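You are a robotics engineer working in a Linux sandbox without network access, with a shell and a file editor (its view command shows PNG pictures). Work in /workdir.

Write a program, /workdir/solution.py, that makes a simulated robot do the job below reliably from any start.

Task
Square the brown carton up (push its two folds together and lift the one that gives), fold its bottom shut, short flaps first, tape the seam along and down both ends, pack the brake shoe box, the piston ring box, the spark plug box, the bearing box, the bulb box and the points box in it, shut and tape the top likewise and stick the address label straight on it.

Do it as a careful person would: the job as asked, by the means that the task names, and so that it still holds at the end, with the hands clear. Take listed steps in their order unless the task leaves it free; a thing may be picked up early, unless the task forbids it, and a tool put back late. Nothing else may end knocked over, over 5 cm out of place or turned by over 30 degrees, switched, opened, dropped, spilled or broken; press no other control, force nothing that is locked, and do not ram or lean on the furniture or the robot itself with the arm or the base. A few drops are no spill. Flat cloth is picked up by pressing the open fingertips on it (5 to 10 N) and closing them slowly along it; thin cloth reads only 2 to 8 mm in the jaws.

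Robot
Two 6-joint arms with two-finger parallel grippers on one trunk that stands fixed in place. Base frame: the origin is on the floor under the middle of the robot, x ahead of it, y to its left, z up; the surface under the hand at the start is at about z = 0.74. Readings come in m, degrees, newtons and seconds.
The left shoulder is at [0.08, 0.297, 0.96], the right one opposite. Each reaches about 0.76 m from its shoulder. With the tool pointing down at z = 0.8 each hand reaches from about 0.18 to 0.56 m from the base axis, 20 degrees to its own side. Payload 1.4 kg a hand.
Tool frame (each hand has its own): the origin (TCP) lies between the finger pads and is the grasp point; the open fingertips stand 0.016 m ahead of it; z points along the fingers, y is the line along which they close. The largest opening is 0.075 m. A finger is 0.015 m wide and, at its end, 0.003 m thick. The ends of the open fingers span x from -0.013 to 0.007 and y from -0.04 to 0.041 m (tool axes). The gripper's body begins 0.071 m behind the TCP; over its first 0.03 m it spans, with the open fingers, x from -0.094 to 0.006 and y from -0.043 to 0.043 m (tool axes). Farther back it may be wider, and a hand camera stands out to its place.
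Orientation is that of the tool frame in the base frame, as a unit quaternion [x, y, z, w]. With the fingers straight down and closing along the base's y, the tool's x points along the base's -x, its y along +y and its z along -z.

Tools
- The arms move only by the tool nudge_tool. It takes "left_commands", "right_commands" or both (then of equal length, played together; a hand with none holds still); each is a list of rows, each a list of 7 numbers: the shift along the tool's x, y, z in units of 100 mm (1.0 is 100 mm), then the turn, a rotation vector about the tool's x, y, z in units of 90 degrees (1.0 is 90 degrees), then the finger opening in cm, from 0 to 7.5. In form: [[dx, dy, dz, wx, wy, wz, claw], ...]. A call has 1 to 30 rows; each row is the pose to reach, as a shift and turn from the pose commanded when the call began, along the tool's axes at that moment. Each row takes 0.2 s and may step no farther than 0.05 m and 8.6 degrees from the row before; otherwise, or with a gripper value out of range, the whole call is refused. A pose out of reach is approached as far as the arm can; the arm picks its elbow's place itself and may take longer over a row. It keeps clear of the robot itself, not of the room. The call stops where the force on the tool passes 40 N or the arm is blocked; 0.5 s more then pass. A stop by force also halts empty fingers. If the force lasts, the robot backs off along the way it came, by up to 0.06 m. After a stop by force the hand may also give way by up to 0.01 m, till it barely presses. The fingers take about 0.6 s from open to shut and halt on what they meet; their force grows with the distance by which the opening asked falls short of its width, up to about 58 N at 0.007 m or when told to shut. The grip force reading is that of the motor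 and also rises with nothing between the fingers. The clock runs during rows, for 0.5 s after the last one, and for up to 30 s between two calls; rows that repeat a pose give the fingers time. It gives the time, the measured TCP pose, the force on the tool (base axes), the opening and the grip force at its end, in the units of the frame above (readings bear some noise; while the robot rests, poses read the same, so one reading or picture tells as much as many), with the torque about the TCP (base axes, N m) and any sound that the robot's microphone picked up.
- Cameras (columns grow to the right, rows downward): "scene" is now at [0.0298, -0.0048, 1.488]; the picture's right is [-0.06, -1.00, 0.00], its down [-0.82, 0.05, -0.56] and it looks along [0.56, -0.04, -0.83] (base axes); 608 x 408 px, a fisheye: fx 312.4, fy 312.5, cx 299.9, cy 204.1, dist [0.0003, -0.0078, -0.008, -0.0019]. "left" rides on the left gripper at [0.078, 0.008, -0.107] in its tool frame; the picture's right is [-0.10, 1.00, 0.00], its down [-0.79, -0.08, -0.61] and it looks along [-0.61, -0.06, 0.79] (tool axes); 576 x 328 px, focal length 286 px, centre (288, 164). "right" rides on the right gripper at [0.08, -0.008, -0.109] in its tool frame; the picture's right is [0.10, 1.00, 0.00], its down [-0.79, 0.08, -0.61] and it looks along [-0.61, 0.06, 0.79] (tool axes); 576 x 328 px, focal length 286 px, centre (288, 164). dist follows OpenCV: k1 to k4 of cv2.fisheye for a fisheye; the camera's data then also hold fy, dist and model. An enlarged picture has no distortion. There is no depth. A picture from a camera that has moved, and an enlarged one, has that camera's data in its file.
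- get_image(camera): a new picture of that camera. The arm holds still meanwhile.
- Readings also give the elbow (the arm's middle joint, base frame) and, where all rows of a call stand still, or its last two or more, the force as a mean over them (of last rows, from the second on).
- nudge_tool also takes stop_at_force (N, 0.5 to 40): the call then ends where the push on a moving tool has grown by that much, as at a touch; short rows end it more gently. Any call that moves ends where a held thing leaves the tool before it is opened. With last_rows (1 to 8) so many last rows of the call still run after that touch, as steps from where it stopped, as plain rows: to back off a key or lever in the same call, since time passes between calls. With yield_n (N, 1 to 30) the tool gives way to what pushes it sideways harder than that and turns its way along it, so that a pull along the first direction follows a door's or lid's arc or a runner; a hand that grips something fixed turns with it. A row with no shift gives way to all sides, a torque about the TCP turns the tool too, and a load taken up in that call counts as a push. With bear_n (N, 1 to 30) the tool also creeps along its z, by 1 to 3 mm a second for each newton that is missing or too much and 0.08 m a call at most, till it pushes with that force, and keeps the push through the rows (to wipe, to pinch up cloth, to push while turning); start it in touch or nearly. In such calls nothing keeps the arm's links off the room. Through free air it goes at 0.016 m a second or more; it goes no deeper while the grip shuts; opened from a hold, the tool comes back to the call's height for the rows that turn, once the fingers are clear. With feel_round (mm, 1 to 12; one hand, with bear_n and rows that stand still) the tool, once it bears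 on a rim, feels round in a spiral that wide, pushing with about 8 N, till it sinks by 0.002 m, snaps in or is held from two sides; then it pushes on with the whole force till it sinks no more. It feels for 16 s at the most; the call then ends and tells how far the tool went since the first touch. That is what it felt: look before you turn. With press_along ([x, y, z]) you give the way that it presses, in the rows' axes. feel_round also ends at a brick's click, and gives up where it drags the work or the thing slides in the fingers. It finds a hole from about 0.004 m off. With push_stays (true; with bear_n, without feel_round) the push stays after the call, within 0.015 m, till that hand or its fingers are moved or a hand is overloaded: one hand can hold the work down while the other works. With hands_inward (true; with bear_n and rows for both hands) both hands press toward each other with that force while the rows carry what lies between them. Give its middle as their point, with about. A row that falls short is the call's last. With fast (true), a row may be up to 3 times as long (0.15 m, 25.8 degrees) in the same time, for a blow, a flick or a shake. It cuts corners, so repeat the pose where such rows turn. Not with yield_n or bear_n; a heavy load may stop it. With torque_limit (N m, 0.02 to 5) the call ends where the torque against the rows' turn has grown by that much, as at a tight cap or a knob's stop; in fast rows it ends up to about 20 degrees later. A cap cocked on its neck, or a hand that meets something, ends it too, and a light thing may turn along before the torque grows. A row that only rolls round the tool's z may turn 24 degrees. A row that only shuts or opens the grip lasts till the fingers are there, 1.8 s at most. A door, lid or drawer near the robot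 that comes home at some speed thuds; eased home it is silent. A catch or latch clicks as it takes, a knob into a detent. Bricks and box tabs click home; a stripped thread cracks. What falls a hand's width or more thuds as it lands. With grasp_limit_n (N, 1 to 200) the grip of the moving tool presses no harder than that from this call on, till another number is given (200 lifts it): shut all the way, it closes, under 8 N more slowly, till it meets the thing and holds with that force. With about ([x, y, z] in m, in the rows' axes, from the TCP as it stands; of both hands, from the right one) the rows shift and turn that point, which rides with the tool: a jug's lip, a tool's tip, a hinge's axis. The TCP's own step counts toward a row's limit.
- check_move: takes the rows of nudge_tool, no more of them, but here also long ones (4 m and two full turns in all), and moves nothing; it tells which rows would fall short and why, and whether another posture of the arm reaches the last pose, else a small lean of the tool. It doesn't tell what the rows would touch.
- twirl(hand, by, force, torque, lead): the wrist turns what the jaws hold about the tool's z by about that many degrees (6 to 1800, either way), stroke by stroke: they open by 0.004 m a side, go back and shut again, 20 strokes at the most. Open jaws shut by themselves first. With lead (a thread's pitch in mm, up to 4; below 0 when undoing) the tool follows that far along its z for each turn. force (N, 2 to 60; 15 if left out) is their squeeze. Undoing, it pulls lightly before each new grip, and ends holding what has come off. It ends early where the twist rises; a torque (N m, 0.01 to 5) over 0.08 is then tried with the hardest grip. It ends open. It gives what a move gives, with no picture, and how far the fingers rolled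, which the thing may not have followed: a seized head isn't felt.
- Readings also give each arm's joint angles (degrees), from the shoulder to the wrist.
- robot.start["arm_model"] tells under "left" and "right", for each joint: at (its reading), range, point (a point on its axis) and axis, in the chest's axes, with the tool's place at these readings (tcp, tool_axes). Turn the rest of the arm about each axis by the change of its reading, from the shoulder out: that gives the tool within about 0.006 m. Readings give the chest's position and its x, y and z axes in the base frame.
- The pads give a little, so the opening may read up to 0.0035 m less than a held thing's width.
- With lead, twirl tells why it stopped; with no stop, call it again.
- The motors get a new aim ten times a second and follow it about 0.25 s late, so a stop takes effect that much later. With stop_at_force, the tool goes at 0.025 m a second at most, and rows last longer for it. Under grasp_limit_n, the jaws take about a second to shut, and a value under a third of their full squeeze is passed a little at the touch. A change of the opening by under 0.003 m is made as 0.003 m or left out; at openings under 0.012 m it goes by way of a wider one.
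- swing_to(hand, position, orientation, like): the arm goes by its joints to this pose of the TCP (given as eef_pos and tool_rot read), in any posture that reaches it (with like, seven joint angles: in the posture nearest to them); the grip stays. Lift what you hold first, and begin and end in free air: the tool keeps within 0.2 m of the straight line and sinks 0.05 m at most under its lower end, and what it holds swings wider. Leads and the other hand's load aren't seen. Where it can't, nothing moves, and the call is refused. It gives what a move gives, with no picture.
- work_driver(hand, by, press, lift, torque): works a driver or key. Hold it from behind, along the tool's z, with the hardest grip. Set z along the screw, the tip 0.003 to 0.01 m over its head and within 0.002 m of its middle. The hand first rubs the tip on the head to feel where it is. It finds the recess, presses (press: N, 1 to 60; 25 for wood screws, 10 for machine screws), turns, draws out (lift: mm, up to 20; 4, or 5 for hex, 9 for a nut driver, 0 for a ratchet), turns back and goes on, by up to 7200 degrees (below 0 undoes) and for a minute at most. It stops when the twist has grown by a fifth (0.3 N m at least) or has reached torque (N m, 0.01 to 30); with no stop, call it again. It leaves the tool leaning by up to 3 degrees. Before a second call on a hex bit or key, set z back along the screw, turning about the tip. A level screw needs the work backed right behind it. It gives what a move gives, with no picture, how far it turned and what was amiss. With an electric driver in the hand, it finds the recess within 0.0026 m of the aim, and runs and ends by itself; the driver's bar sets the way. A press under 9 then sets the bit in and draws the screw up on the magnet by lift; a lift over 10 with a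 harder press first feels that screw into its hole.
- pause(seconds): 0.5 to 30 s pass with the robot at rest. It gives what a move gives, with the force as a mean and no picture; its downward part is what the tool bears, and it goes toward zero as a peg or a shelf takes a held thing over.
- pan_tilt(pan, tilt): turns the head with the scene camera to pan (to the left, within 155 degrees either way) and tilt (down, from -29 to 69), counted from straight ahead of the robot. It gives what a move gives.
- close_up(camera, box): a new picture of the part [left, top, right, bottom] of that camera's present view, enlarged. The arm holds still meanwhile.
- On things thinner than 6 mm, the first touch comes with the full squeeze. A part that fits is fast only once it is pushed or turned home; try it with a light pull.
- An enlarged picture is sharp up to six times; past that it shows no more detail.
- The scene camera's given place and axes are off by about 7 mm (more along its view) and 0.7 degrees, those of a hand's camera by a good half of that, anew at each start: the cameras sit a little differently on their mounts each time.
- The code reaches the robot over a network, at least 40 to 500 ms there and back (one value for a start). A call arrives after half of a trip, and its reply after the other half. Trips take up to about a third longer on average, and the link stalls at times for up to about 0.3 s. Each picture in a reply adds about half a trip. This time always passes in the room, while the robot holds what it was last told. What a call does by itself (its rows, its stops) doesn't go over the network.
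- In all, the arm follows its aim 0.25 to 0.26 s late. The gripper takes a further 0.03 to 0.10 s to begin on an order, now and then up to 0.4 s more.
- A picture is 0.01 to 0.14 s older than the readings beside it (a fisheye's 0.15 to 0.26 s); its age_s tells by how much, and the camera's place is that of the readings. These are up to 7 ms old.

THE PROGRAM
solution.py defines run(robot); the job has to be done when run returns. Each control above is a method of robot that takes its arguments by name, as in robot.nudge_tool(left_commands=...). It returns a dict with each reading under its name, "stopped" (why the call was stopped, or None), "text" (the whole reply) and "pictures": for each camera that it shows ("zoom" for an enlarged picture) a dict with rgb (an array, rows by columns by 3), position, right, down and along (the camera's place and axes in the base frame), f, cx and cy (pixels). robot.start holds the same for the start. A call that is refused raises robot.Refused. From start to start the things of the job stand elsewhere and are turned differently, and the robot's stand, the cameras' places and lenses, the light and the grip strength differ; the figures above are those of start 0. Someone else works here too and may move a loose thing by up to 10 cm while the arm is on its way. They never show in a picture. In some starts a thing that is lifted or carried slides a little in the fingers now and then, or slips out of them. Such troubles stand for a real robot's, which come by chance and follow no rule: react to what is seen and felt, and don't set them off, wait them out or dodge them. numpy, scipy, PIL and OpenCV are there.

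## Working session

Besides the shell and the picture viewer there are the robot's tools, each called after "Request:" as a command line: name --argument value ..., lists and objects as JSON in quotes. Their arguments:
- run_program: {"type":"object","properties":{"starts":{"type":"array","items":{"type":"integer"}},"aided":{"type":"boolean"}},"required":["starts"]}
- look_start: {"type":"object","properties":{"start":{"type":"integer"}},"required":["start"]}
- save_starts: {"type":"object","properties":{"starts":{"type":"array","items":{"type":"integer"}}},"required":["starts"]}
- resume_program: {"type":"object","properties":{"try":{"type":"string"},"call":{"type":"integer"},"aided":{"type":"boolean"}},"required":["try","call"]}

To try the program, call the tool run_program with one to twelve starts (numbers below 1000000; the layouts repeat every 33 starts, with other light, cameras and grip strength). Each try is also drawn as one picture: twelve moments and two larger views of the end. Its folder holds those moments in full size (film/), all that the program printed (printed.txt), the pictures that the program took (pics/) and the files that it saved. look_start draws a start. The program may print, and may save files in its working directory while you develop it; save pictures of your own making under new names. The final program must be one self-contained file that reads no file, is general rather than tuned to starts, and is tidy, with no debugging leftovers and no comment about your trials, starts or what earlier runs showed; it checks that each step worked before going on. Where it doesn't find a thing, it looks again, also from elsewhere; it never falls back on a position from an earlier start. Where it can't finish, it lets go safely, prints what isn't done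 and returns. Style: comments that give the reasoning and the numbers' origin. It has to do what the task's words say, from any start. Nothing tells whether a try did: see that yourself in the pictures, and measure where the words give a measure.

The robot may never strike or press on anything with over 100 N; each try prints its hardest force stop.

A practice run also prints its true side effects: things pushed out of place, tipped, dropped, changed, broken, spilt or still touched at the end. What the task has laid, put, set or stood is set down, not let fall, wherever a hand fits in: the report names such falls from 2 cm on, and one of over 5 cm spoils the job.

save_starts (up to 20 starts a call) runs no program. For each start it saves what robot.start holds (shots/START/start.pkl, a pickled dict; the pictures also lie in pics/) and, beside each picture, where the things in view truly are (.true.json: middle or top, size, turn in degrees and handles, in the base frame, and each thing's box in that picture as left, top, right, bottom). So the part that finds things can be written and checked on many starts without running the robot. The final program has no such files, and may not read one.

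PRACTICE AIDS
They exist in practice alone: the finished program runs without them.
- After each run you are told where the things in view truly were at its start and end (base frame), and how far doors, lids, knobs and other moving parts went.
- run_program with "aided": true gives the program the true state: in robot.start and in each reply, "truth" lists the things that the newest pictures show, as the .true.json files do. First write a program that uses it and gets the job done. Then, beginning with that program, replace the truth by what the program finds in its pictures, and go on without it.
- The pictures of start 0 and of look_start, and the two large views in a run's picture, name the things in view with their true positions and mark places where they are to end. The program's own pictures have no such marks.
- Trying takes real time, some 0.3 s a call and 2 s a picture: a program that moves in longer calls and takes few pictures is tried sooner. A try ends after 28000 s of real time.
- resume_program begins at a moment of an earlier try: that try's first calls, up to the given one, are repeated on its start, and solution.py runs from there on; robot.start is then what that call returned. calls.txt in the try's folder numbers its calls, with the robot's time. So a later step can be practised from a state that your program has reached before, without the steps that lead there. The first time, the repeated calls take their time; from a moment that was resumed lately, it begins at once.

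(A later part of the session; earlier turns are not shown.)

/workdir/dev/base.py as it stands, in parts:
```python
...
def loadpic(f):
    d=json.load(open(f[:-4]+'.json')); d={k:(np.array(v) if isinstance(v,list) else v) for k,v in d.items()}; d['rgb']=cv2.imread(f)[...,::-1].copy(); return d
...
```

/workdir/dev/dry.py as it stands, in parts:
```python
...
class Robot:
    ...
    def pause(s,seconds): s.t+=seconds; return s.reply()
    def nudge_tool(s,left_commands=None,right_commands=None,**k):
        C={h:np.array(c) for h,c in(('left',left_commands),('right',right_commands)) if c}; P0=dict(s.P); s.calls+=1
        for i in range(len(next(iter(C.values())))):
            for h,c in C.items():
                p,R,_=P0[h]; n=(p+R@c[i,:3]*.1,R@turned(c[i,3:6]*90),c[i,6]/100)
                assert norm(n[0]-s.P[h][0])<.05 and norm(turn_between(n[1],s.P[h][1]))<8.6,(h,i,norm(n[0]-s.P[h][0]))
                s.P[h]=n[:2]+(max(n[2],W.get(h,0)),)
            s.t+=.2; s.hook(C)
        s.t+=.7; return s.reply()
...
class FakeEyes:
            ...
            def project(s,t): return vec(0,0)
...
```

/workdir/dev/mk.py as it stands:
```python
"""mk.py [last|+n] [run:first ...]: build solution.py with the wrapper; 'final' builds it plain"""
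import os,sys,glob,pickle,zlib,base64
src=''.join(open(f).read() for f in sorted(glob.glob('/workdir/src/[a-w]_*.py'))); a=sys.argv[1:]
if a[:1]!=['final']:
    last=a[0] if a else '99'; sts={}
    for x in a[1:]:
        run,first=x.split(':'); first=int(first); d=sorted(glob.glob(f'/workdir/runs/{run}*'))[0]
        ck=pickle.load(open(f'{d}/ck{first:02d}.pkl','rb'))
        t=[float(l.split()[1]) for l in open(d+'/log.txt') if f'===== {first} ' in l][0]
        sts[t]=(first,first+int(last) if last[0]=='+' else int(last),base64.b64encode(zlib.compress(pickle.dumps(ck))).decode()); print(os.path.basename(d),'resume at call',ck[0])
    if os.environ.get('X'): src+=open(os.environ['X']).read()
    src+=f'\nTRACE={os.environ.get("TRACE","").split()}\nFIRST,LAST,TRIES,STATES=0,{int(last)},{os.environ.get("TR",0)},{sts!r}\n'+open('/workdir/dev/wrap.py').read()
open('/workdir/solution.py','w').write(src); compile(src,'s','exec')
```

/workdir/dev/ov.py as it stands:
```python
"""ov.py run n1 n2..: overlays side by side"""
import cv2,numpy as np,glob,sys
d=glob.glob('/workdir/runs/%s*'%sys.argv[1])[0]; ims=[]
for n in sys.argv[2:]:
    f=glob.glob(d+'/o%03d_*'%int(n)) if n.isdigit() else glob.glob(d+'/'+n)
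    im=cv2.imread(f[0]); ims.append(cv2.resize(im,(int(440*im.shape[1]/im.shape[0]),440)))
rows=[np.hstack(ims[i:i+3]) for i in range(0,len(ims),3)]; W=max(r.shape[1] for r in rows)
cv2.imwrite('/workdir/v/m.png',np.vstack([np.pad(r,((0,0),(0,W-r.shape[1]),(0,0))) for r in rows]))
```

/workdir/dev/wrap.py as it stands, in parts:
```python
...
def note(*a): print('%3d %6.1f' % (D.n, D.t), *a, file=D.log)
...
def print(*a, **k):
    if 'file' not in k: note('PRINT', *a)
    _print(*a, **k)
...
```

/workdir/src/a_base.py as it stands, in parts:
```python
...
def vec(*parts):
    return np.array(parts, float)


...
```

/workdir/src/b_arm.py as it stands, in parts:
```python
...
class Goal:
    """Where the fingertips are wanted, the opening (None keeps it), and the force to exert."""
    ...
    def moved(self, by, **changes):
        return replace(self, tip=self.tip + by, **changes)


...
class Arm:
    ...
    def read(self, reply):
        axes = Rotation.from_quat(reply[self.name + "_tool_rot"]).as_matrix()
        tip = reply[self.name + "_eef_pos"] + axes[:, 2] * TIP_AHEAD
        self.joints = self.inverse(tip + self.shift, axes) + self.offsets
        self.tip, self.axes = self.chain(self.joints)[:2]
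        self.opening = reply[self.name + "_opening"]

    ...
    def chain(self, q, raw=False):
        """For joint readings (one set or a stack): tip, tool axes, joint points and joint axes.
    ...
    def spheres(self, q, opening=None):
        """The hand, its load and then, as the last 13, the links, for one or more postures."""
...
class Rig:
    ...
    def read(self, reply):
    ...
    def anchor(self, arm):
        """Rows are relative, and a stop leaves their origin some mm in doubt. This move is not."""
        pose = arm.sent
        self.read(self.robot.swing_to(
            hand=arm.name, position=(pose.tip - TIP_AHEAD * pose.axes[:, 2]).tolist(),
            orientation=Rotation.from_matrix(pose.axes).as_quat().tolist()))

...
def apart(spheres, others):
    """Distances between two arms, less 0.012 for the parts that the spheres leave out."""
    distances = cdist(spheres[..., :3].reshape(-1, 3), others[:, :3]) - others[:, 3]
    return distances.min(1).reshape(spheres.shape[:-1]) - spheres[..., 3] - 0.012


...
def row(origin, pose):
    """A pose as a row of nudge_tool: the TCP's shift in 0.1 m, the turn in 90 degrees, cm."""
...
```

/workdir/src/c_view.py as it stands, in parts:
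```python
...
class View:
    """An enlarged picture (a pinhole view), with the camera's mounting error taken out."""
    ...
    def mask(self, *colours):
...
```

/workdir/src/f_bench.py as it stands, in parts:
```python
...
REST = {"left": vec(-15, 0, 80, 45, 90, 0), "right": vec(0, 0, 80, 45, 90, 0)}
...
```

Request:
run_program --starts '[34,36,37,39,41,47,48,52]' --aided true

```text
start 34: the program ran to its end; ended at 1652 s after 901 calls; force stops 0; side effects: none; picture: runs/106_start34/film.png
truly, at the start (base frame, m): brown carton middle [0.464, -0.031, 0.742], turned -92.0 degrees; brake shoe box middle [0.685, 0.282, 0.758], turned 123.0 degrees; brown carton inside top [0.419, -0.029, 0.818], turned -92.0 degrees; piston ring box middle [0.565, 0.124, 0.749], turned -173.0 degrees; spark plug box middle [0.354, 0.273, 0.753], turned -62.0 degrees; bearing box middle [0.577, 0.386, 0.751], turned -117.0 degrees; bulb box middle [0.522, 0.275, 0.759], turned 149.0 degrees; points box middle [0.453, 0.138, 0.752], turned -100.0 degrees; address label middle [0.588, -0.539, 0.815], turned -99.0 degrees; brown carton back bottom flap middle [0.37, -0.177, 0.751], turned to 0.0 degrees (shut 90.0, open 0.0); brown carton front bottom flap middle [0.375, -0.028, 0.742], turned to 0.0 degrees (shut 90.0, open 0.0); brown carton left bottom flap middle [0.38, 0.007, 0.748], turned to 0.0 degrees (shut 90.0, open 0.0); brown carton left wall middle [0.465, 0.004, 0.748], turned to 2.0 degrees (shut 90.0, open 0.0); brown carton back wall middle [0.459, -0.18, 0.751], turned to 178.0 degrees (shut 90.0, open 0.0); brown carton left top flap middle [0.55, 0.002, 0.748], turned to 0.0 degrees (shut 90.0, open 0.0); brown carton back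 top flap middle [0.547, -0.183, 0.751], turned to 0.0 degrees (shut 90.0, open 0.0)
truly, at the end (base frame, m): brown carton middle [0.392, 0.101, 0.792], turned 14.0 degrees; brake shoe box middle [0.444, 0.026, 0.764], turned -75.0 degrees; brown carton inside top [0.41, 0.026, 0.748], turned 14.0 degrees; piston ring box middle [0.421, 0.001, 0.814], turned -164.0 degrees; spark plug box middle [0.496, 0.029, 0.76], turned 93.0 degrees; bearing box middle [0.42, -0.001, 0.794], turned -74.0 degrees; bulb box middle [0.396, 0.0, 0.765], turned -78.0 degrees; points box middle [0.346, -0.018, 0.759], turned -82.0 degrees; address label middle [0.414, 0.003, 0.845], turned -78.0 degrees; red tape gun middle [0.483, -0.376, 0.769], turned 9.0 degrees; steel plate middle [0.443, 0.54, 0.753], turned -80.0 degrees; plate rest middle [0.518, 0.54, 0.746], turned -90.0 degrees; brown carton back top flap middle [0.426, -0.01, 0.843], turned to 90.2 degrees (shut 90.0, open 0.0); steel plate middle [0.593, 0.54, 0.753], turned -60.0 degrees; brown carton back wall middle [0.435, -0.047, 0.792], turned to 92.6 degrees (shut 90.0, open 0.0)
truly, parts that move: brown carton back bottom flap turns from 90 (shut) to 0 (open) degrees: 0 at the start, -1.6 to 90.3 on the way, 90 at the end; brown carton front bottom flap turns from 90 (shut) to 0 (open) degrees: 0 at the start, -0.3 to 90.4 on the way, 90 at the end; brown carton left bottom flap turns from 90 (shut) to 0 (open) degrees: 0 at the start, 0 to 159.7 on the way, 89.7 at the end; brown carton left wall turns from 90 (shut) to 0 (open) degrees: 2 at the start, 2 to 135 on the way, 87.4 at the end; brown carton back wall turns from 90 (shut) to 0 (open) degrees: 178 at the start, 45 to 178 on the way, 92.6 at the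 end; brown carton left top flap turns from 90 (shut) to 0 (open) degrees: 0 at the start, 0 to 152.4 on the way, 90.6 at the end; brown carton back top flap turns from 90 (shut) to 0 (open) degrees: 0 at the start, -0.4 to 90.3 on the way, 90.2 at the end; brown carton front top flap turns from 90 (shut) to 0 (open) degrees: 0 at the start, -0.2 to 90.3 on the way, 90.2 at the end
a long flap has not given way; trying again
the points box is not in the hand; trying again
Done.
calls 901 t 1651.7 real 1534

start 36: the program ran to its end; ended at 456 s after 246 calls; force stops 0; side effects: none; picture: runs/106_start36/film.png
truly, at the start (base frame, m): brake shoe box middle [0.549, 0.357, 0.758], turned 19.0 degrees; brown carton inside top [0.33, -0.066, 0.818], turned -84.0 degrees; piston ring box middle [0.587, -0.079, 0.749], turned -34.0 degrees; spark plug box middle [0.572, 0.099, 0.753], turned 75.0 degrees; bearing box middle [0.323, 0.129, 0.751], turned -61.0 degrees; bulb box middle [0.381, 0.272, 0.759], turned 143.0 degrees; points box middle [0.636, 0.175, 0.752], turned -84.0 degrees; address label middle [0.489, -0.538, 0.815], turned -86.0 degrees; brown carton back wall middle [0.389, -0.211, 0.751], turned to 178.0 degrees (shut 90.0, open 0.0); steel plate middle [0.393, 0.54, 0.753], turned -80.0 degrees; brown carton back bottom flap middle [0.301, -0.22, 0.751], turned to 0.0 degrees (shut 90.0, open 0.0); brown carton back top flap middle [0.478, -0.202, 0.751], turned to 0.0 degrees (shut 90.0, open 0.0); brown carton front bottom flap middle [0.286, -0.07, 0.742], turned to 0.0 degrees (shut 90.0, open 0.0); plate rest middle [0.468, 0.54, 0.746], turned -90.0 degrees; brown carton left wall middle [0.371, -0.027,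 0.748], turned to 2.0 degrees (shut 90.0, open 0.0); brown carton left bottom flap middle [0.286, -0.035, 0.748], turned to 0.0 degrees (shut 90.0, open 0.0)
truly, at the end (base frame, m): brown carton middle [0.355, -0.017, 0.866], turned -52.0 degrees; brake shoe box middle [0.549, 0.357, 0.758], turned 19.0 degrees; brown carton inside top [0.416, 0.03, 0.911], turned -52.0 degrees; piston ring box middle [0.285, 0.447, 0.749], turned 89.0 degrees; spark plug box middle [0.333, 0.378, 0.753], turned 12.0 degrees; bearing box middle [0.424, 0.379, 0.751], turned 12.0 degrees; bulb box middle [0.364, 0.283, 0.759], turned 158.0 degrees; points box middle [0.51, 0.415, 0.752], turned 13.0 degrees; address label middle [0.489, -0.538, 0.815], turned -86.0 degrees; brown carton back wall middle [0.481, 0.072, 0.866], turned to 92.6 degrees (shut 90.0, open 0.0); brown carton back bottom flap middle [0.48, 0.071, 0.955], turned to 1.2 degrees (shut 90.0, open 0.0); brown carton back top flap middle [0.48, 0.071, 0.778], turned to 0.7 degrees (shut 90.0, open 0.0); brown carton left bottom flap middle [0.372, 0.085, 0.909], turned to 95.7 degrees (shut 90.0, open 0.0); brown carton right bottom flap middle [0.464, -0.03, 0.91], turned to 95.1 degrees (shut 90.0, open 0.0); brown carton left wall middle [0.35, 0.116, 0.866], turned to 87.4 degrees (shut 90.0, open 0.0); brown carton right wall middle [0.486, -0.061, 0.866], turned to 87.4 degrees (shut 90.0, open 0.0)
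truly, parts that move: brown carton back wall turns from 90 (shut) to 0 (open) degrees: 178 at the start, 45 to 178 on the way, 92.6 at the end; brown carton back bottom flap turns from 90 (shut) to 0 (open) degrees: 0 at the start, -1.5 to 3.2 on the way, 1.2 at the end; brown carton back top flap turns from 90 (shut) to 0 (open) degrees: 0 at the start, 0 to 0.7 on the way, 0.7 at the end; brown carton front bottom flap turns from 90 (shut) to 0 (open) degrees: 0 at the start, -0.5 to 0 on the way, -0.1 at the end; brown carton left wall turns from 90 (shut) to 0 (open) degrees: 2 at the start, 2 to 135 on the way, 87.4 at the end; brown carton left bottom flap turns from 90 (shut) to 0 (open) degrees: 0 at the start, 0 to 160 on the way, 95.7 at the end; brown carton left top flap turns from 90 (shut) to 0 (open) degrees: 0 at the start, 0 to 0 on the way, -0 at the end; brown carton front top flap turns from 90 (shut) to 0 (open) degrees: 0 at the start, 0 to 0 on the way, 0 at the end
a pose was out of reach; trying again
a pose was out of reach; trying again
a pose was out of reach; trying again
Stopped: a pose was out of reach. Not done: folding the long bottom flaps, taping the bottom, laying the carton down, standing it upright, packing the boxes, folding the short top flaps, folding the long top flaps, taping the top, sticking on the label, putting the tape gun back
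calls 246 t 455.9 real 413

start 37: the program ran to its end; ended at 1183 s after 685 calls; force stops 0; side effects: none; picture: runs/106_start37/film.png
truly, at the start (base frame, m): brake shoe box middle [0.725, 0.493, 0.758], turned 98.0 degrees; brown carton inside top [0.483, 0.155, 0.818], turned -90.0 degrees; piston ring box middle [0.717, 0.002, 0.749], turned 22.0 degrees; spark plug box middle [0.578, 0.334, 0.753], turned 83.0 degrees; bearing box middle [0.688, 0.346, 0.751], turned -96.0 degrees; bulb box middle [0.42, 0.503, 0.759], turned -20.0 degrees; points box middle [0.414, 0.425, 0.752], turned 125.0 degrees; address label middle [0.643, -0.325, 0.815], turned -90.0 degrees; brown carton left bottom flap middle [0.443, 0.19, 0.748], turned to 0.0 degrees (shut 90.0, open 0.0); brown carton back bottom flap middle [0.439, 0.005, 0.751], turned to 0.0 degrees (shut 90.0, open 0.0); brown carton front bottom flap middle [0.439, 0.155, 0.742], turned to 0.0 degrees (shut 90.0, open 0.0); brown carton right bottom flap middle [0.443, -0.03, 0.744], turned to -0.0 degrees (shut 90.0, open 0.0); brown carton left wall middle [0.528, 0.19, 0.748], turned to 2.0 degrees (shut 90.0, open 0.0); brown carton back wall middle [0.528, 0.005, 0.751], turned to 178.0 degrees (shut 90.0, open 0.0); brown carton left top flap middle [0.613, 0.19, 0.748], turned to 0.0 degrees (shut 90.0, open 0.0); brown carton front top flap middle [0.617, 0.155, 0.742], turned to 0.0 degrees (shut 90.0, open 0.0)
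truly, at the end (base frame, m): brown carton middle [0.376, 0.069, 0.866], turned -82.0 degrees; brake shoe box middle [0.725, 0.493, 0.758], turned 98.0 degrees; brown carton inside top [0.452, 0.08, 0.911], turned -82.0 degrees; piston ring box middle [0.717, 0.002, 0.749], turned 22.0 degrees; spark plug box middle [0.515, 0.479, 0.753], turned 13.0 degrees; bearing box middle [0.688, 0.346, 0.751], turned -96.0 degrees; bulb box middle [0.42, 0.503, 0.759], turned -20.0 degrees; points box middle [0.414, 0.425, 0.752], turned 125.0 degrees; address label middle [0.643, -0.325, 0.815], turned -90.0 degrees; brown carton right bottom flap middle [0.467, -0.015, 0.946], turned to 31.4 degrees (shut 90.0, open 0.0); brown carton left bottom flap middle [0.441, 0.149, 0.914], turned to 88.7 degrees (shut 90.0, open 0.0); brown carton left wall middle [0.437, 0.187, 0.866], turned to 87.4 degrees (shut 90.0, open 0.0); brown carton back bottom flap middle [0.53, 0.084, 0.955], turned to -1.4 degrees (shut 90.0, open 0.0); brown carton right wall middle [0.469, -0.034, 0.866], turned to 87.4 degrees (shut 90.0, open 0.0); brown carton front bottom flap middle [0.377, 0.069, 0.955], turned to 0.2 degrees (shut 90.0, open 0.0); red tape gun middle [0.562, -0.198, 0.769], turned 5.0 degrees
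truly, parts that move: brown carton left bottom flap turns from 90 (shut) to 0 (open) degrees: 0 at the start, 0 to 160 on the way, 88.7 at the end; brown carton back bottom flap turns from 90 (shut) to 0 (open) degrees: 0 at the start, -3 to 0.4 on the way, -1.4 at the end; brown carton front bottom flap turns from 90 (shut) to 0 (open) degrees: 0 at the start, -2 to 0.7 on the way, 0.2 at the end; brown carton right bottom flap turns from 90 (shut) to 0 (open) degrees: -0 at the start, -0 to 62.2 on the way, 31.4 at the end; brown carton left wall turns from 90 (shut) to 0 (open) degrees: 2 at the start, 2 to 135 on the way, 87.4 at the end; brown carton back wall turns from 90 (shut) to 0 (open) degrees: 178 at the start, 45 to 178 on the way, 92.6 at the end; brown carton left top flap turns from 90 (shut) to 0 (open) degrees: 0 at the start, -0.1 to 0.1 on the way, -0.1 at the end; brown carton front top flap turns from 90 (shut) to 0 (open) degrees: 0 at the start, 0 to 0.4 on the way, 0.4 at the end
the carton has moved; trying again
a short flap is caught in the jaws; trying again
the carton does not go to its place; trying again
the carton does not go to its place; trying again
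Stopped: the carton does not go to its place. Not done: folding the short bottom flaps, folding the long bottom flaps, taping the bottom, laying the carton down, standing it upright, packing the boxes, folding the short top flaps, folding the long top flaps, taping the top, sticking on the label, putting the tape gun back
calls 685 t 1182.7 real 861

start 39: the program ran to its end; ended at 1461 s after 767 calls; force stops 0; side effects: none; picture: runs/106_start39/film.png
truly, at the start (base frame, m): brown carton middle [0.428, 0.005, 0.742], turned -90.0 degrees; brake shoe box middle [0.633, 0.356, 0.758], turned 139.0 degrees; brown carton inside top [0.383, 0.005, 0.818], turned -90.0 degrees; piston ring box middle [0.319, 0.185, 0.749], turned -45.0 degrees; spark plug box middle [0.647, 0.238, 0.753], turned -120.0 degrees; bearing box middle [0.596, -0.023, 0.751], turned -162.0 degrees; bulb box middle [0.289, 0.289, 0.759], turned -14.0 degrees; points box middle [0.382, 0.402, 0.752], turned -140.0 degrees; address label middle [0.543, -0.475, 0.815], turned -90.0 degrees; brown carton back bottom flap middle [0.339, -0.145, 0.751], turned to 0.0 degrees (shut 90.0, open 0.0); brown carton front bottom flap middle [0.339, 0.005, 0.742], turned to 0.0 degrees (shut 90.0, open 0.0); brown carton left bottom flap middle [0.343, 0.04, 0.748], turned to 0.0 degrees (shut 90.0, open 0.0); brown carton back wall middle [0.428, -0.145, 0.751], turned to 178.0 degrees (shut 90.0, open 0.0); brown carton left wall middle [0.428, 0.04, 0.748], turned to 2.0 degrees (shut 90.0, open 0.0); brown carton back top flap middle [0.517, -0.145, 0.751], turned to 0.0 degrees (shut 90.0, open 0.0); brown carton front top flap middle [0.517, 0.005, 0.742],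 turned to 0.0 degrees (shut 90.0, open 0.0)
truly, at the end (base frame, m): brown carton middle [0.387, 0.099, 0.792], turned 15.0 degrees; brake shoe box middle [0.442, 0.014, 0.764], turned -74.0 degrees; brown carton inside top [0.407, 0.025, 0.748], turned 15.0 degrees; piston ring box middle [0.418, -0.008, 0.814], turned 109.0 degrees; spark plug box middle [0.491, 0.021, 0.76], turned -86.0 degrees; bearing box middle [0.417, -0.007, 0.794], turned -73.0 degrees; bulb box middle [0.392, -0.007, 0.765], turned 103.0 degrees; points box middle [0.342, -0.024, 0.759], turned -70.0 degrees; address label middle [0.41, 0.0, 0.845], turned -77.0 degrees; red tape gun middle [0.463, -0.35, 0.769], turned 3.0 degrees; label feeder middle [0.569, -0.475, 0.777], turned -90.0 degrees; brown carton back top flap middle [0.423, -0.011, 0.843], turned to 90.2 degrees (shut 90.0, open 0.0); plate rest middle [0.468, 0.59, 0.746], turned -90.0 degrees; steel plate middle [0.543, 0.59, 0.753], turned -60.0 degrees; steel plate middle [0.393, 0.59, 0.753], turned -80.0 degrees; brown carton back wall middle [0.433, -0.048, 0.792], turned to 92.4 degrees (shut 90.0, open 0.0)
truly, parts that move: brown carton back bottom flap turns from 90 (shut) to 0 (open) degrees: 0 at the start, -2 to 90.4 on the way, 90 at the end; brown carton front bottom flap turns from 90 (shut) to 0 (open) degrees: 0 at the start, -1.7 to 90.4 on the way, 90 at the end; brown carton left bottom flap turns from 90 (shut) to 0 (open) degrees: 0 at the start, 0 to 157.6 on the way, 89.7 at the end; brown carton back wall turns from 90 (shut) to 0 (open) degrees: 178 at the start, 45 to 178 on the way, 92.4 at the end; brown carton left wall turns from 90 (shut) to 0 (open) degrees: 2 at the start, 2 to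 135 on the way, 87.6 at the end; brown carton back top flap turns from 90 (shut) to 0 (open) degrees: 0 at the start, 0 to 90.4 on the way, 90.2 at the end; brown carton front top flap turns from 90 (shut) to 0 (open) degrees: 0 at the start, -0.9 to 90.4 on the way, 90.2 at the end; brown carton left top flap turns from 90 (shut) to 0 (open) degrees: 0 at the start, 0 to 152.3 on the way, 90.6 at the end
stopped in row 7 (right hand): the held thing left the tool; the commanded pose is now the measured one; trying again
Done.
calls 767 t 1460.9 real 1394

start 41: the program ran to its end; ended at 56 s after 54 calls; force stops 0; side effects: none; picture: runs/106_start41/film.png
truly, at the start (base frame, m): brown carton middle [0.445, 0.079, 0.742], turned -88.0 degrees; brake shoe box middle [0.523, 0.505, 0.758], turned -1.0 degrees; brown carton inside top [0.4, 0.078, 0.818], turned -88.0 degrees; piston ring box middle [0.511, 0.292, 0.749], turned 1.0 degrees; spark plug box middle [0.622, 0.344, 0.753], turned 174.0 degrees; bearing box middle [0.477, 0.373, 0.751], turned -106.0 degrees; bulb box middle [0.373, 0.276, 0.759], turned -134.0 degrees; points box middle [0.264, 0.286, 0.752], turned -51.0 degrees; address label middle [0.454, -0.393, 0.815], turned -81.0 degrees; brown carton back bottom flap middle [0.362, -0.074, 0.751], turned to 0.0 degrees (shut 90.0, open 0.0); brown carton front bottom flap middle [0.356, 0.076, 0.742], turned to 0.0 degrees (shut 90.0, open 0.0); brown carton left bottom flap middle [0.359, 0.111, 0.748], turned to 0.0 degrees (shut 90.0, open 0.0); brown carton back wall middle [0.451, -0.07, 0.751], turned to 178.0 degrees (shut 90.0, open 0.0); brown carton left wall middle [0.444, 0.114, 0.748], turned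 to 2.0 degrees (shut 90.0, open 0.0); red tape gun middle [0.418, -0.249, 0.769], turned 1.0 degrees; brown carton back top flap middle [0.54, -0.067, 0.751], turned to 0.0 degrees (shut 90.0, open 0.0)
truly, at the end (base frame, m): brown carton middle [0.445, 0.079, 0.742], turned -88.0 degrees; brake shoe box middle [0.523, 0.505, 0.758], turned -1.0 degrees; brown carton inside top [0.4, 0.078, 0.818], turned -88.0 degrees; piston ring box middle [0.511, 0.292, 0.749], turned 1.0 degrees; spark plug box middle [0.622, 0.344, 0.753], turned 174.0 degrees; bearing box middle [0.477, 0.373, 0.751], turned -106.0 degrees; bulb box middle [0.373, 0.276, 0.759], turned -134.0 degrees; points box middle [0.264, 0.286, 0.752], turned -51.0 degrees; address label middle [0.454, -0.393, 0.815], turned -81.0 degrees; label feeder middle [0.48, -0.389, 0.777], turned -81.0 degrees; red tape gun middle [0.418, -0.249, 0.769], turned 1.0 degrees; carton leaflet middle [0.694, -0.058, 0.873], turned -92.0 degrees; brown carton back wall middle [0.451, -0.07, 0.751], turned to 178.0 degrees (shut 90.0, open 0.0)
truly, parts that move: brown carton back bottom flap turns from 90 (shut) to 0 (open) degrees: 0 at the start, 0 to 0 on the way, 0 at the end; brown carton front bottom flap turns from 90 (shut) to 0 (open) degrees: 0 at the start, 0 to 0 on the way, 0 at the end; brown carton left bottom flap turns from 90 (shut) to 0 (open) degrees: 0 at the start, 0 to 0 on the way, 0 at the end; brown carton back wall turns from 90 (shut) to 0 (open) degrees: 178 at the start, 178 to 178 on the way, 178 at the end; brown carton left wall turns from 90 (shut) to 0 (open) degrees: 2 at the start, 2 to 2 on the way, 2 at the end; brown carton back top flap turns from 90 (shut) to 0 (open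) degrees: 0 at the start, 0 to 0 on the way, 0 at the end
the carton is not to be seen; trying again
the carton is not to be seen; trying again
the carton is not to be seen; trying again
Stopped: the carton is not to be seen. Not done: looking over the table, making room, squaring the carton, standing it on its top, folding the short bottom flaps, folding the long bottom flaps, taping the bottom, laying the carton down, standing it upright, packing the boxes, folding the short top flaps, folding the long top flaps, taping the top, sticking on the label, putting the tape gun back
calls 54 t 55.9 real 56

start 47: the program ran to its end; ended at 1847 s after 898 calls; force stops 0; side effects: none; picture: runs/106_start47/film.png
truly, at the start (base frame, m): brown carton middle [0.383, 0.077, 0.742], turned -77.0 degrees; brake shoe box middle [0.527, 0.4, 0.758], turned 1.0 degrees; brown carton inside top [0.339, 0.067, 0.818], turned -77.0 degrees; piston ring box middle [0.52, 0.306, 0.749], turned 87.0 degrees; spark plug box middle [0.401, 0.445, 0.753], turned -42.0 degrees; bearing box middle [0.609, 0.11, 0.751], turned 81.0 degrees; bulb box middle [0.339, 0.272, 0.759], turned 37.0 degrees; points box middle [0.701, 0.329, 0.752], turned -59.0 degrees; address label middle [0.456, -0.399, 0.815], turned -85.0 degrees; label feeder middle [0.482, -0.397, 0.777], turned -85.0 degrees; brown carton left wall middle [0.375, 0.111, 0.748], turned to 2.0 degrees (shut 90.0, open 0.0); brown carton left bottom flap middle [0.292, 0.092, 0.748], turned to 0.0 degrees (shut 90.0, open 0.0); brown carton left top flap middle [0.458, 0.13, 0.748], turned to 0.0 degrees (shut 90.0, open 0.0); brown carton front bottom flap middle [0.296, 0.057, 0.742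], turned to 0.0 degrees (shut 90.0, open 0.0); red tape gun middle [0.49, -0.223, 0.769], turned 7.0 degrees; brown carton front top flap middle [0.47, 0.097, 0.742], turned to 0.0 degrees (shut 90.0, open 0.0)
truly, at the end (base frame, m): brown carton middle [0.385, 0.1, 0.792], turned 16.0 degrees; brake shoe box middle [0.439, 0.022, 0.764], turned 108.0 degrees; brown carton inside top [0.406, 0.027, 0.748], turned 16.0 degrees; piston ring box middle [0.414, 0.004, 0.814], turned 106.0 degrees; spark plug box middle [0.49, 0.03, 0.76], turned 98.0 degrees; bearing box middle [0.415, 0.002, 0.794], turned -162.0 degrees; bulb box middle [0.39, -0.004, 0.765], turned 106.0 degrees; points box middle [0.343, -0.026, 0.759], turned 112.0 degrees; address label middle [0.402, 0.009, 0.845], turned -65.0 degrees; label feeder middle [0.481, -0.397, 0.777], turned -85.0 degrees; red tape gun middle [0.491, -0.225, 0.769], turned 7.0 degrees; brown carton back top flap middle [0.422, -0.009, 0.843], turned to 90.2 degrees (shut 90.0, open 0.0); brown carton back wall middle [0.433, -0.046, 0.792], turned to 92.6 degrees (shut 90.0, open 0.0); brown carton left top flap middle [0.337, 0.009, 0.839], turned to 90.9 degrees (shut 90.0, open 0.0)
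truly, parts that move: brown carton left wall turns from 90 (shut) to 0 (open) degrees: 2 at the start, 2 to 135 on the way, 87.4 at the end; brown carton left bottom flap turns from 90 (shut) to 0 (open) degrees: 0 at the start, 0 to 163.2 on the way, 89.7 at the end; brown carton left top flap turns from 90 (shut) to 0 (open) degrees: 0 at the start, 0 to 152.4 on the way, 90.9 at the end; brown carton front bottom flap turns from 90 (shut) to 0 (open) degrees: 0 at the start, -1.2 to 90.5 on the way, 90 at the end; brown carton front top flap turns from 90 (shut) to 0 (open) degrees: 0 at the start, -0.6 to 90.4 on the way, 90.2 at the end; brown carton right wall turns from 90 (shut) to 0 (open) degrees: 2 at the start, 2 to 135 on the way, 87.4 at the end; brown carton back top flap turns from 90 (shut) to 0 (open) degrees: 0 at the start, 0 to 90.4 on the way, 90.2 at the end; brown carton back wall turns from 90 (shut) to 0 (open) degrees: 178 at the start, 45 to 178 on the way, 92.6 at the end
stopped in row 6 (right hand): the held thing left the tool; the commanded pose is now the measured one; trying again
The label is not straight.
Done.
calls 898 t 1846.9 real 1714

start 48: the program ran to its end; ended at 141 s after 98 calls; force stops 0; side effects: none; picture: runs/106_start48/film.png
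truly, at the start (base frame, m): brown carton middle [0.426, 0.153, 0.742], turned -75.0 degrees; brake shoe box middle [0.557, 0.459, 0.758], turned 180.0 degrees; brown carton inside top [0.383, 0.142, 0.818], turned -75.0 degrees; piston ring box middle [0.523, 0.353, 0.749], turned 65.0 degrees; spark plug box middle [0.441, 0.538, 0.753], turned 25.0 degrees; bearing box middle [0.311, 0.493, 0.751], turned 51.0 degrees; bulb box middle [0.247, 0.301, 0.759], turned -62.0 degrees; points box middle [0.427, 0.383, 0.752], turned -93.0 degrees; address label middle [0.563, -0.333, 0.815], turned -107.0 degrees; brown carton front bottom flap middle [0.34, 0.13, 0.742], turned to 0.0 degrees (shut 90.0, open 0.0); brown carton left bottom flap middle [0.335, 0.165, 0.748], turned to 0.0 degrees (shut 90.0, open 0.0); brown carton back bottom flap middle [0.38, -0.015, 0.751], turned to 0.0 degrees (shut 90.0, open 0.0); brown carton left wall middle [0.417, 0.187, 0.748], turned to 2.0 degrees (shut 90.0, open 0.0); brown carton back wall middle [0.465, 0.009, 0.751], turned to 178.0 degrees (shut 90.0, open 0.0); brown carton left top flap middle [0.499, 0.209, 0.748], turned to 0.0 degrees (shut 90.0, open 0.0); brown carton front top flap middle [0.512, 0.177, 0.742], turned to 0.0 degrees (shut 90.0, open 0.0)
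truly, at the end (base frame, m): brown carton middle [0.426, 0.153, 0.742], turned -75.0 degrees; brake shoe box middle [0.557, 0.459, 0.758], turned 180.0 degrees; brown carton inside top [0.383, 0.142, 0.818], turned -75.0 degrees; piston ring box middle [0.523, 0.353, 0.749], turned 65.0 degrees; spark plug box middle [0.441, 0.538, 0.753], turned 25.0 degrees; bearing box middle [0.311, 0.493, 0.751], turned 51.0 degrees; bulb box middle [0.247, 0.301, 0.759], turned -62.0 degrees; points box middle [0.427, 0.383, 0.752], turned -93.0 degrees; address label middle [0.563, -0.333, 0.815], turned -107.0 degrees; label feeder middle [0.588, -0.34, 0.777], turned -107.0 degrees; red tape gun middle [0.438, -0.179, 0.769], turned 0.0 degrees
truly, parts that move: brown carton front bottom flap turns from 90 (shut) to 0 (open) degrees: 0 at the start, 0 to 0 on the way, 0 at the end; brown carton left bottom flap turns from 90 (shut) to 0 (open) degrees: 0 at the start, 0 to 0 on the way, 0 at the end; brown carton back bottom flap turns from 90 (shut) to 0 (open) degrees: 0 at the start, 0 to 0 on the way, 0 at the end; brown carton left wall turns from 90 (shut) to 0 (open) degrees: 2 at the start, 2 to 2 on the way, 2 at the end; brown carton back wall turns from 90 (shut) to 0 (open) degrees: 178 at the start, 178 to 178 on the way, 178 at the end; brown carton left top flap turns from 90 (shut) to 0 (open) degrees: 0 at the start, 0 to 0 on the way, 0 at the end; brown carton front top flap turns from 90 (shut) to 0 (open) degrees: 0 at the start, 0 to 0 on the way, 0 at the end
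a pose was out of reach; trying again
a pose was out of reach; trying again
a pose was out of reach; trying again
Stopped: a pose was out of reach. Not done: looking over the table, making room, squaring the carton, standing it on its top, folding the short bottom flaps, folding the long bottom flaps, taping the bottom, laying the carton down, standing it upright, packing the boxes, folding the short top flaps, folding the long top flaps, taping the top, sticking on the label, putting the tape gun back
calls 98 t 140.8 real 135

start 52: the program ran to its end; ended at 317 s after 166 calls; force stops 0; side effects: none; picture: runs/106_start52/film.png
truly, at the start (base frame, m): brown carton middle [0.399, 0.054, 0.742], turned -74.0 degrees; brake shoe box middle [0.324, 0.484, 0.758], turned -91.0 degrees; brown carton inside top [0.356, 0.042, 0.818], turned -74.0 degrees; piston ring box middle [0.346, 0.249, 0.749], turned -127.0 degrees; spark plug box middle [0.462, 0.333, 0.753], turned -139.0 degrees; bearing box middle [0.646, 0.318, 0.751], turned 66.0 degrees; bulb box middle [0.256, 0.397, 0.759], turned 94.0 degrees; points box middle [0.563, 0.23, 0.752], turned 142.0 degrees; brown carton front bottom flap middle [0.313, 0.03, 0.742], turned to 0.0 degrees (shut 90.0, open 0.0); brown carton left bottom flap middle [0.308, 0.065, 0.748], turned to 0.0 degrees (shut 90.0, open 0.0); brown carton back bottom flap middle [0.353, -0.114, 0.751], turned to 0.0 degrees (shut 90.0, open 0.0); brown carton left wall middle [0.389, 0.088, 0.748], turned to 2.0 degrees (shut 90.0, open 0.0); brown carton back wall middle [0.439, -0.091, 0.751], turned to 178.0 degrees (shut 90.0, open 0.0); brown carton left top flap middle [0.471, 0.11, 0.748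], turned to 0.0 degrees (shut 90.0, open 0.0); brown carton front top flap middle [0.484, 0.078, 0.742], turned to 0.0 degrees (shut 90.0, open 0.0); brown carton back top flap middle [0.524, -0.067, 0.751], turned to 0.0 degrees (shut 90.0, open 0.0)
truly, at the end (base frame, m): brown carton middle [0.399, 0.054, 0.742], turned -74.0 degrees; brake shoe box middle [0.324, 0.484, 0.758], turned -91.0 degrees; brown carton inside top [0.356, 0.042, 0.818], turned -74.0 degrees; piston ring box middle [0.346, 0.249, 0.749], turned -127.0 degrees; spark plug box middle [0.462, 0.333, 0.753], turned -139.0 degrees; bearing box middle [0.646, 0.318, 0.751], turned 66.0 degrees; bulb box middle [0.256, 0.397, 0.759], turned 94.0 degrees; points box middle [0.563, 0.23, 0.752], turned 142.0 degrees; address label middle [0.512, -0.449, 0.815], turned -94.0 degrees; red tape gun middle [0.406, -0.305, 0.769], turned 1.0 degrees; label feeder middle [0.538, -0.451, 0.777], turned -94.0 degrees; brown carton back wall middle [0.439, -0.091, 0.751], turned to 178.0 degrees (shut 90.0, open 0.0); brown carton back bottom flap middle [0.353, -0.114, 0.751], turned to 0.0 degrees (shut 90.0, open 0.0)
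truly, parts that move: brown carton front bottom flap turns from 90 (shut) to 0 (open) degrees: 0 at the start, 0 to 0 on the way, 0 at the end; brown carton left bottom flap turns from 90 (shut) to 0 (open) degrees: 0 at the start, 0 to 0 on the way, 0 at the end; brown carton back bottom flap turns from 90 (shut) to 0 (open) degrees: 0 at the start, 0 to 0 on the way, 0 at the end; brown carton left wall turns from 90 (shut) to 0 (open) degrees: 2 at the start, 2 to 2 on the way, 2 at the end; brown carton back wall turns from 90 (shut) to 0 (open) degrees: 178 at the start, 178 to 178 on the way, 178 at the end; brown carton left top flap turns from 90 (shut) to 0 (open) degrees: 0 at the start, 0 to 0 on the way, 0 at the end; brown carton front top flap turns from 90 (shut) to 0 (open) degrees: 0 at the start, 0 to 0 on the way, 0 at the end; brown carton back top flap turns from 90 (shut) to 0 (open) degrees: 0 at the start, 0 to 0 on the way, 0 at the end
a pose was out of reach; trying again
a pose was out of reach; trying again
a pose was out of reach; trying again
Stopped: a pose was out of reach. Not done: looking over the table, making room, squaring the carton, standing it on its top, folding the short bottom flaps, folding the long bottom flaps, taping the bottom, laying the carton down, standing it upright, packing the boxes, folding the short top flaps, folding the long top flaps, taping the top, sticking on the label, putting the tape gun back
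calls 166 t 316.8 real 250
```

```bash
cd /workdir/dev; for s in 36 48 52; do echo == $s; W=330 ./l 106_start$s | grep -B2 -A1 "! .*out of reach" | head -9; done; grep -h mount ../runs/106_start36/log.txt | cut -c150-400; ./l 106_start41 | head -6;  python ov.py 106_start41 'o00[4-6]*' pics/000_scene.png
```

```text
== 36
237 440.5 carton Carton [0.417 0.028 36.875 -2.438 -2.5 90. 2.5 90.] T[0.415 0.03 0.866] y38 t90
237 440.5 > slide_stroke
238 447.3 ! right hand out of reach, approached as far as the arm can: row 25 (row 25: the arm would meet the other arm; short by 0.02 m and 3.0 degrees)
238 447.3 PRINT a pose was out of reach; trying again
239 448.5 l [0.505 0.095 0.887] e[0 0 0] r0 r [0.29 0.188 1.217] e[0 0 0] r0 
240 449.7 ! left hand out of reach, approached as far as the arm can: row 1 (row 1: the arm would meet the other arm; short by 0.018 m and 5.0 degrees)
240 449.7 PRINT a pose was out of reach; trying again
241 450.9 l [0.505 0.096 0.885] e[0 -1 0] r0 r [0.29 0.188 1.217] e[0 0 0] r0 
242 451.7 ! left hand out of reach, approached as far as the arm can: row 1 (row 1: the arm would meet the other arm; short by 0.02 m and 5.0 degrees)
== 48
 17 6.3 > calibrate
 19 25.6 l [0.27 0.057 0.765] e[2 -3 5] r1 
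 20 27.1 ! left hand out of reach, approached as far as the arm can: row 3 (row 3: the arm would meet the robot's body; short by 0.007 m and 0.0 degrees)
 20 27.1 l [0.269 0.057 0.756] e[0 0 0] r0 
--
 41 40.8 > calibrate
 43 59.3 l [0.27 0.058 0.765] e[2 -2 5] r0 
 44 60.8 ! left hand out of reach, approached as far as the arm can: row 3 (row 3: the arm would meet the robot's body; short by 0.007 m and 0.0 degrees)
 44 60.8 l [0.27 0.058 0.757] e[0 0 0] r0 
== 52
 33 57.5 tip left [0.261 0.018 0.98] [-6.5 4.5]
 36 70.0 r [0.258 -0.139 0.763] e[2 1 3] r1 
 37 71.4 ! right hand out of reach, approached as far as the arm can: row 2 (row 2: the arm would meet the robot's body; short by 0.005 m and 0.0 degrees)
 37 71.4 r [0.258 -0.138 0.758] e[0 0 0] r0 
--
 74 135.2 tip left [0.262 0.018 0.979] [-6.8 4.9]
 77 147.6 r [0.257 -0.138 0.764] e[1 2 4] r1 
 78 149.0 ! right hand out of reach, approached as far as the arm can: row 2 (row 2: the arm would meet the robot's body; short by 0.005 m and 0.0 degrees)
 78 149.0 r [0.257 -0.138 0.759] e[0 0 0] r0 
,   2.494])), (array([ 0.313, -0.012, -0.293, -2.133,  0.916,  0.   ]), array([-11.264,   0.013,   0.709]))] 0.2440000000000001 -0.6439999999999999 [0.41 0.03 0.  ] [(array([ 0.786, -0.1  ]), array([0.1  , 0.188])), (array([0.402, 0.556]), array([0.06
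 0 0.0 ===== 0 looking over the table real 0
 12 13.0 PRINT the carton is not to be seen; trying again
 13 14.9 l [0.481 0.41 1.133] e[0 -1 0] r0 o75.1 r [0.496 -0.297 1.138] e[0 1 -1] r0 o75.1 
 15 17.4 ===== 0 looking over the table real 16
 25 25.9 PRINT the carton is not to be seen; trying again
 26 27.8 l [0.481 0.41 1.133] e[0 0 0] r0 o75.1 r [0.496 -0.297 1.138] e[0 1 -1] r0 o75.1 Traceback (most recent call last):
  File "/workdir/dev/ov.py", line 6, in <module>
    im=cv2.imread(f[0]); ims.append(cv2.resize(im,(int(440*im.shape[1]/im.shape[0]),440)))
                  ~^^^
IndexError: list index out of range
```

View /workdir/v/m.png

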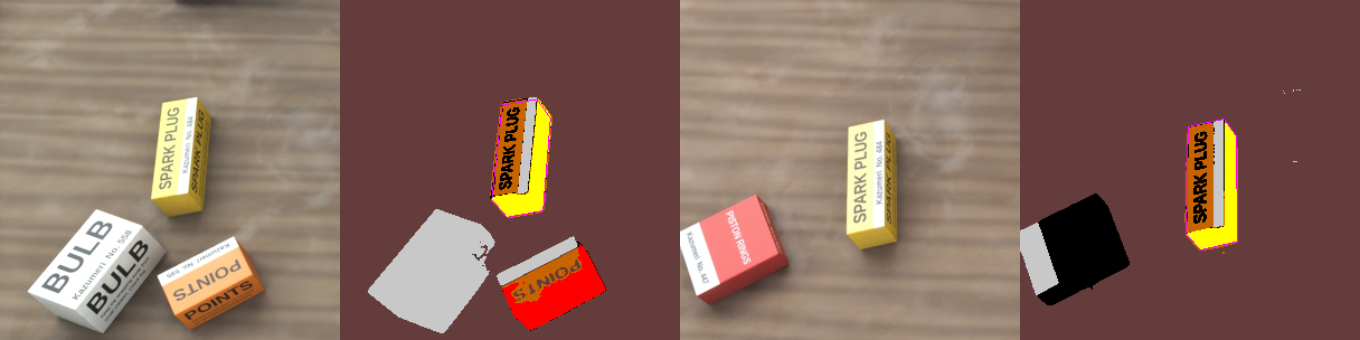

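```bash
cd /workdir/dev; ls ../runs/106_start41/pics | head -8 | tr '\n' ' '; cat > s_.py <<'E'
exec(open('base.py').read())
f=sorted(glob.glob('/workdir/runs/106_start41/pics/*zoom*.png'))[0]
v=View(loadpic(f),np.zeros(6),np.zeros(2))
im=cv2.resize(v.picture['rgb'],v.shape[::-1],interpolation=cv2.INTER_AREA)[...,::-1].copy(); m=im*0
m[v.mask('yellow')]=(0,255,255); m[v.mask('card')]=(0,100,200); m[v.mask('wood')]=(60,60,100); m[v.mask('grey')]=(200,200,200); m[v.mask('orange')]=(0,0,255); m[v.mask('green')]=(0,255,0)
for n,p in (('card',(0.445,0.0,0.75)),('wood',(0.62,0.15,0.74)),('wood',(0.25,-0.2,0.74)),('label',(0.454,-0.393,0.815))):
    u=v.project(vec(*p)).astype(int); print(n,np.median(v.chroma[u[1]-8:u[1]+8,u[0]-8:u[0]+8].reshape(-1,2),0),im[u[1],u[0]])
cv2.imwrite('/workdir/v/m.png',np.hstack([im,m]))
E
python s_.py; ls ../shots | wc -l; ls ../shots | tr '\n' ' '; cat base.py
```

```text
000_left.json 000_left.png 000_right.json 000_right.png 000_scene.json 000_scene.png 004_scene.json 004_scene.png card [0.102 0.263] [ 93 123 137]
wood [0.015 0.049] [183 183 171]
wood [0.084 0.118] [59 67 74]
label [-0.082 -0.033] [173 167 154]
33
0 1 10 11 12 13 14 15 16 17 18 19 2 20 21 22 23 24 25 26 27 28 29 3 30 31 32 4 5 6 7 8 9 import glob,pickle,sys,time,json,os
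SRC=[f for f in sorted(glob.glob('/workdir/src/[a-w]_*.py'))]
exec(compile(''.join(open(f).read() for f in SRC),'SRC','exec'))
np.set_printoptions(precision=3,suppress=True,linewidth=200)
def loadpic(f):
    d=json.load(open(f[:-4]+'.json')); d={k:(np.array(v) if isinstance(v,list) else v) for k,v in d.items()}; d['rgb']=cv2.imread(f)[...,::-1].copy(); return d
def resample(pics,point,size,head):
    """what close_up would give, made from pictures taken from the same place"""
    al=unit(point-head['position']); r=unit(np.cross(head['down'],al)); dn=np.cross(al,r); f=304/np.tan(size/2/norm(point-head['position']))
    u,v=np.meshgrid(np.arange(608)+.5-304,np.arange(608)+.5-304); rays=u[...,None]*r+v[...,None]*dn+f*al; out=np.full((608,608,3),90,np.uint8)
    for p in sorted(pics,key=lambda p:p['f']):
        x,y,z=(rays@p[k] for k in('right','down','along'))
        if p.get('model')=='fisheye':
            q=np.hypot(x,y); t=np.arctan2(q,z); k=p['dist']; t=t*(1+k[0]*t**2+k[1]*t**4+k[2]*t**6+k[3]*t**8); x,y=x*t/q,y*t/q
        else: x,y=x/z,y/z
        mx,my=(p['cx']-.5+p['f']*x).astype('f4'),(p['cy']-.5+p['f']*y).astype('f4'); H,W=p['rgb'].shape[:2]; ok=(mx>0)&(mx<W-1)&(my>0)&(my<H-1)
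        out[ok]=cv2.remap(p['rgb'],mx,my,cv2.INTER_LINEAR)[ok]
    return dict(rgb=out,position=head['position'],right=r,down=dn,along=al,f=f,cx=304,cy=304)
class OffEyes(Eyes):
    def __init__(s,pics,head): s.pics,s.head=pics,head; s.mount,s.cast=np.zeros(6),np.zeros(2); s.views=[]
    def view(s,point,size,shrink=2):
        v=View(resample(s.pics,point,size,s.head),s.mount,s.cast,shrink); s.views.append(v); return v
def overlay(v,parts,size=None):
    im=cv2.resize(v.picture['rgb'],v.shape[::-1],interpolation=cv2.INTER_AREA)[...,::-1].copy()
    im[v.hidden]=im[v.hidden]//2+np.uint8([60,0,0]); cv2.drawContours(im,cv2.findContours(v.draw(parts),0,1)[0],-1,(0,255,0)); return im if size is None else cv2.resize(im,(size,size))
```

View /workdir/v/m.png

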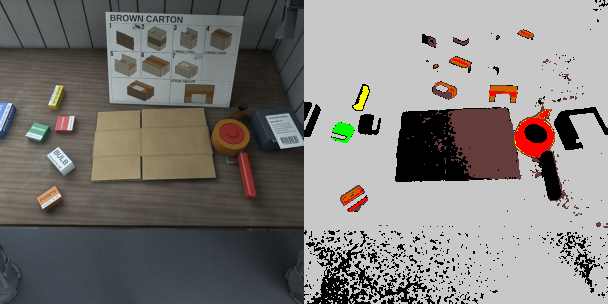

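Request:
save_starts --starts '[1000,1001,1002,1003,1004,1005,1006,1007,1008,1009,1010,1011,1012,1013,1014,1015,1016,1017,1018,1019]'

```text
shots/1000: start.pkl, pics/000_scene.true.json, pics/000_right.true.json, pics/000_left.true.json
shots/1001: start.pkl, pics/000_scene.true.json, pics/000_right.true.json, pics/000_left.true.json
shots/1002: start.pkl, pics/000_scene.true.json, pics/000_right.true.json, pics/000_left.true.json
shots/1003: start.pkl, pics/000_scene.true.json, pics/000_right.true.json, pics/000_left.true.json
shots/1004: start.pkl, pics/000_scene.true.json, pics/000_right.true.json, pics/000_left.true.json
shots/1005: start.pkl, pics/000_scene.true.json, pics/000_right.true.json, pics/000_left.true.json
shots/1006: start.pkl, pics/000_scene.true.json, pics/000_right.true.json, pics/000_left.true.json
shots/1007: start.pkl, pics/000_scene.true.json, pics/000_right.true.json, pics/000_left.true.json
shots/1008: start.pkl, pics/000_scene.true.json, pics/000_right.true.json, pics/000_left.true.json
shots/1009: start.pkl, pics/000_scene.true.json, pics/000_right.true.json, pics/000_left.true.json
shots/1010: start.pkl, pics/000_scene.true.json, pics/000_right.true.json, pics/000_left.true.json
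shots/1011: start.pkl, pics/000_scene.true.json, pics/000_right.true.json, pics/000_left.true.json
shots/1012: start.pkl, pics/000_scene.true.json, pics/000_right.true.json, pics/000_left.true.json
shots/1013: start.pkl, pics/000_scene.true.json, pics/000_right.true.json, pics/000_left.true.json
shots/1014: start.pkl, pics/000_scene.true.json, pics/000_right.true.json, pics/000_left.true.json
shots/1015: start.pkl, pics/000_scene.true.json, pics/000_right.true.json, pics/000_left.true.json
shots/1016: start.pkl, pics/000_scene.true.json, pics/000_right.true.json, pics/000_left.true.json
shots/1017: start.pkl, pics/000_scene.true.json, pics/000_right.true.json, pics/000_left.true.json
shots/1018: start.pkl, pics/000_scene.true.json, pics/000_right.true.json, pics/000_left.true.json
shots/1019: start.pkl, pics/000_scene.true.json, pics/000_right.true.json, pics/000_left.true.json
```

```bash
cd /workdir/dev; cat > x1.py <<'E'

def fold_long_flaps(bench):
    rig=bench.rig; L,R=bench.arms
    def rep():
        a,b=L.spheres(L.joints),R.spheres(R.joints); d=cdist(a[:,:3],b[:,:3])-a[:,3:]-b[:,3]; i,j=np.unravel_index(d.argmin(),d.shape)
        note('J',L.joints,R.joints,'apart',apart(a,b).min(),i-len(a),j-len(b),a[i],b[j])
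    rep()
    for arm in (R,L):
        for d in (X,-X,Y,-Y,Z,-Z):
            r=rig.robot.check_move(**{arm.name+'_commands':[row(arm.sent,arm.sent.moved(0.02*d))]})
            note(arm.name,d,r['text'][:110].replace('\n',' '))
    try:
        R.sent=Goal(*R.chain(REST['right'],raw=True)[:2],0); rig.anchor(R); rep()
    except Exception as e: note('EXC',e)
E
X=x1.py TR=1 python mk.py +1 106_start36:5
```

```text
106_start36 resume at call 229
```

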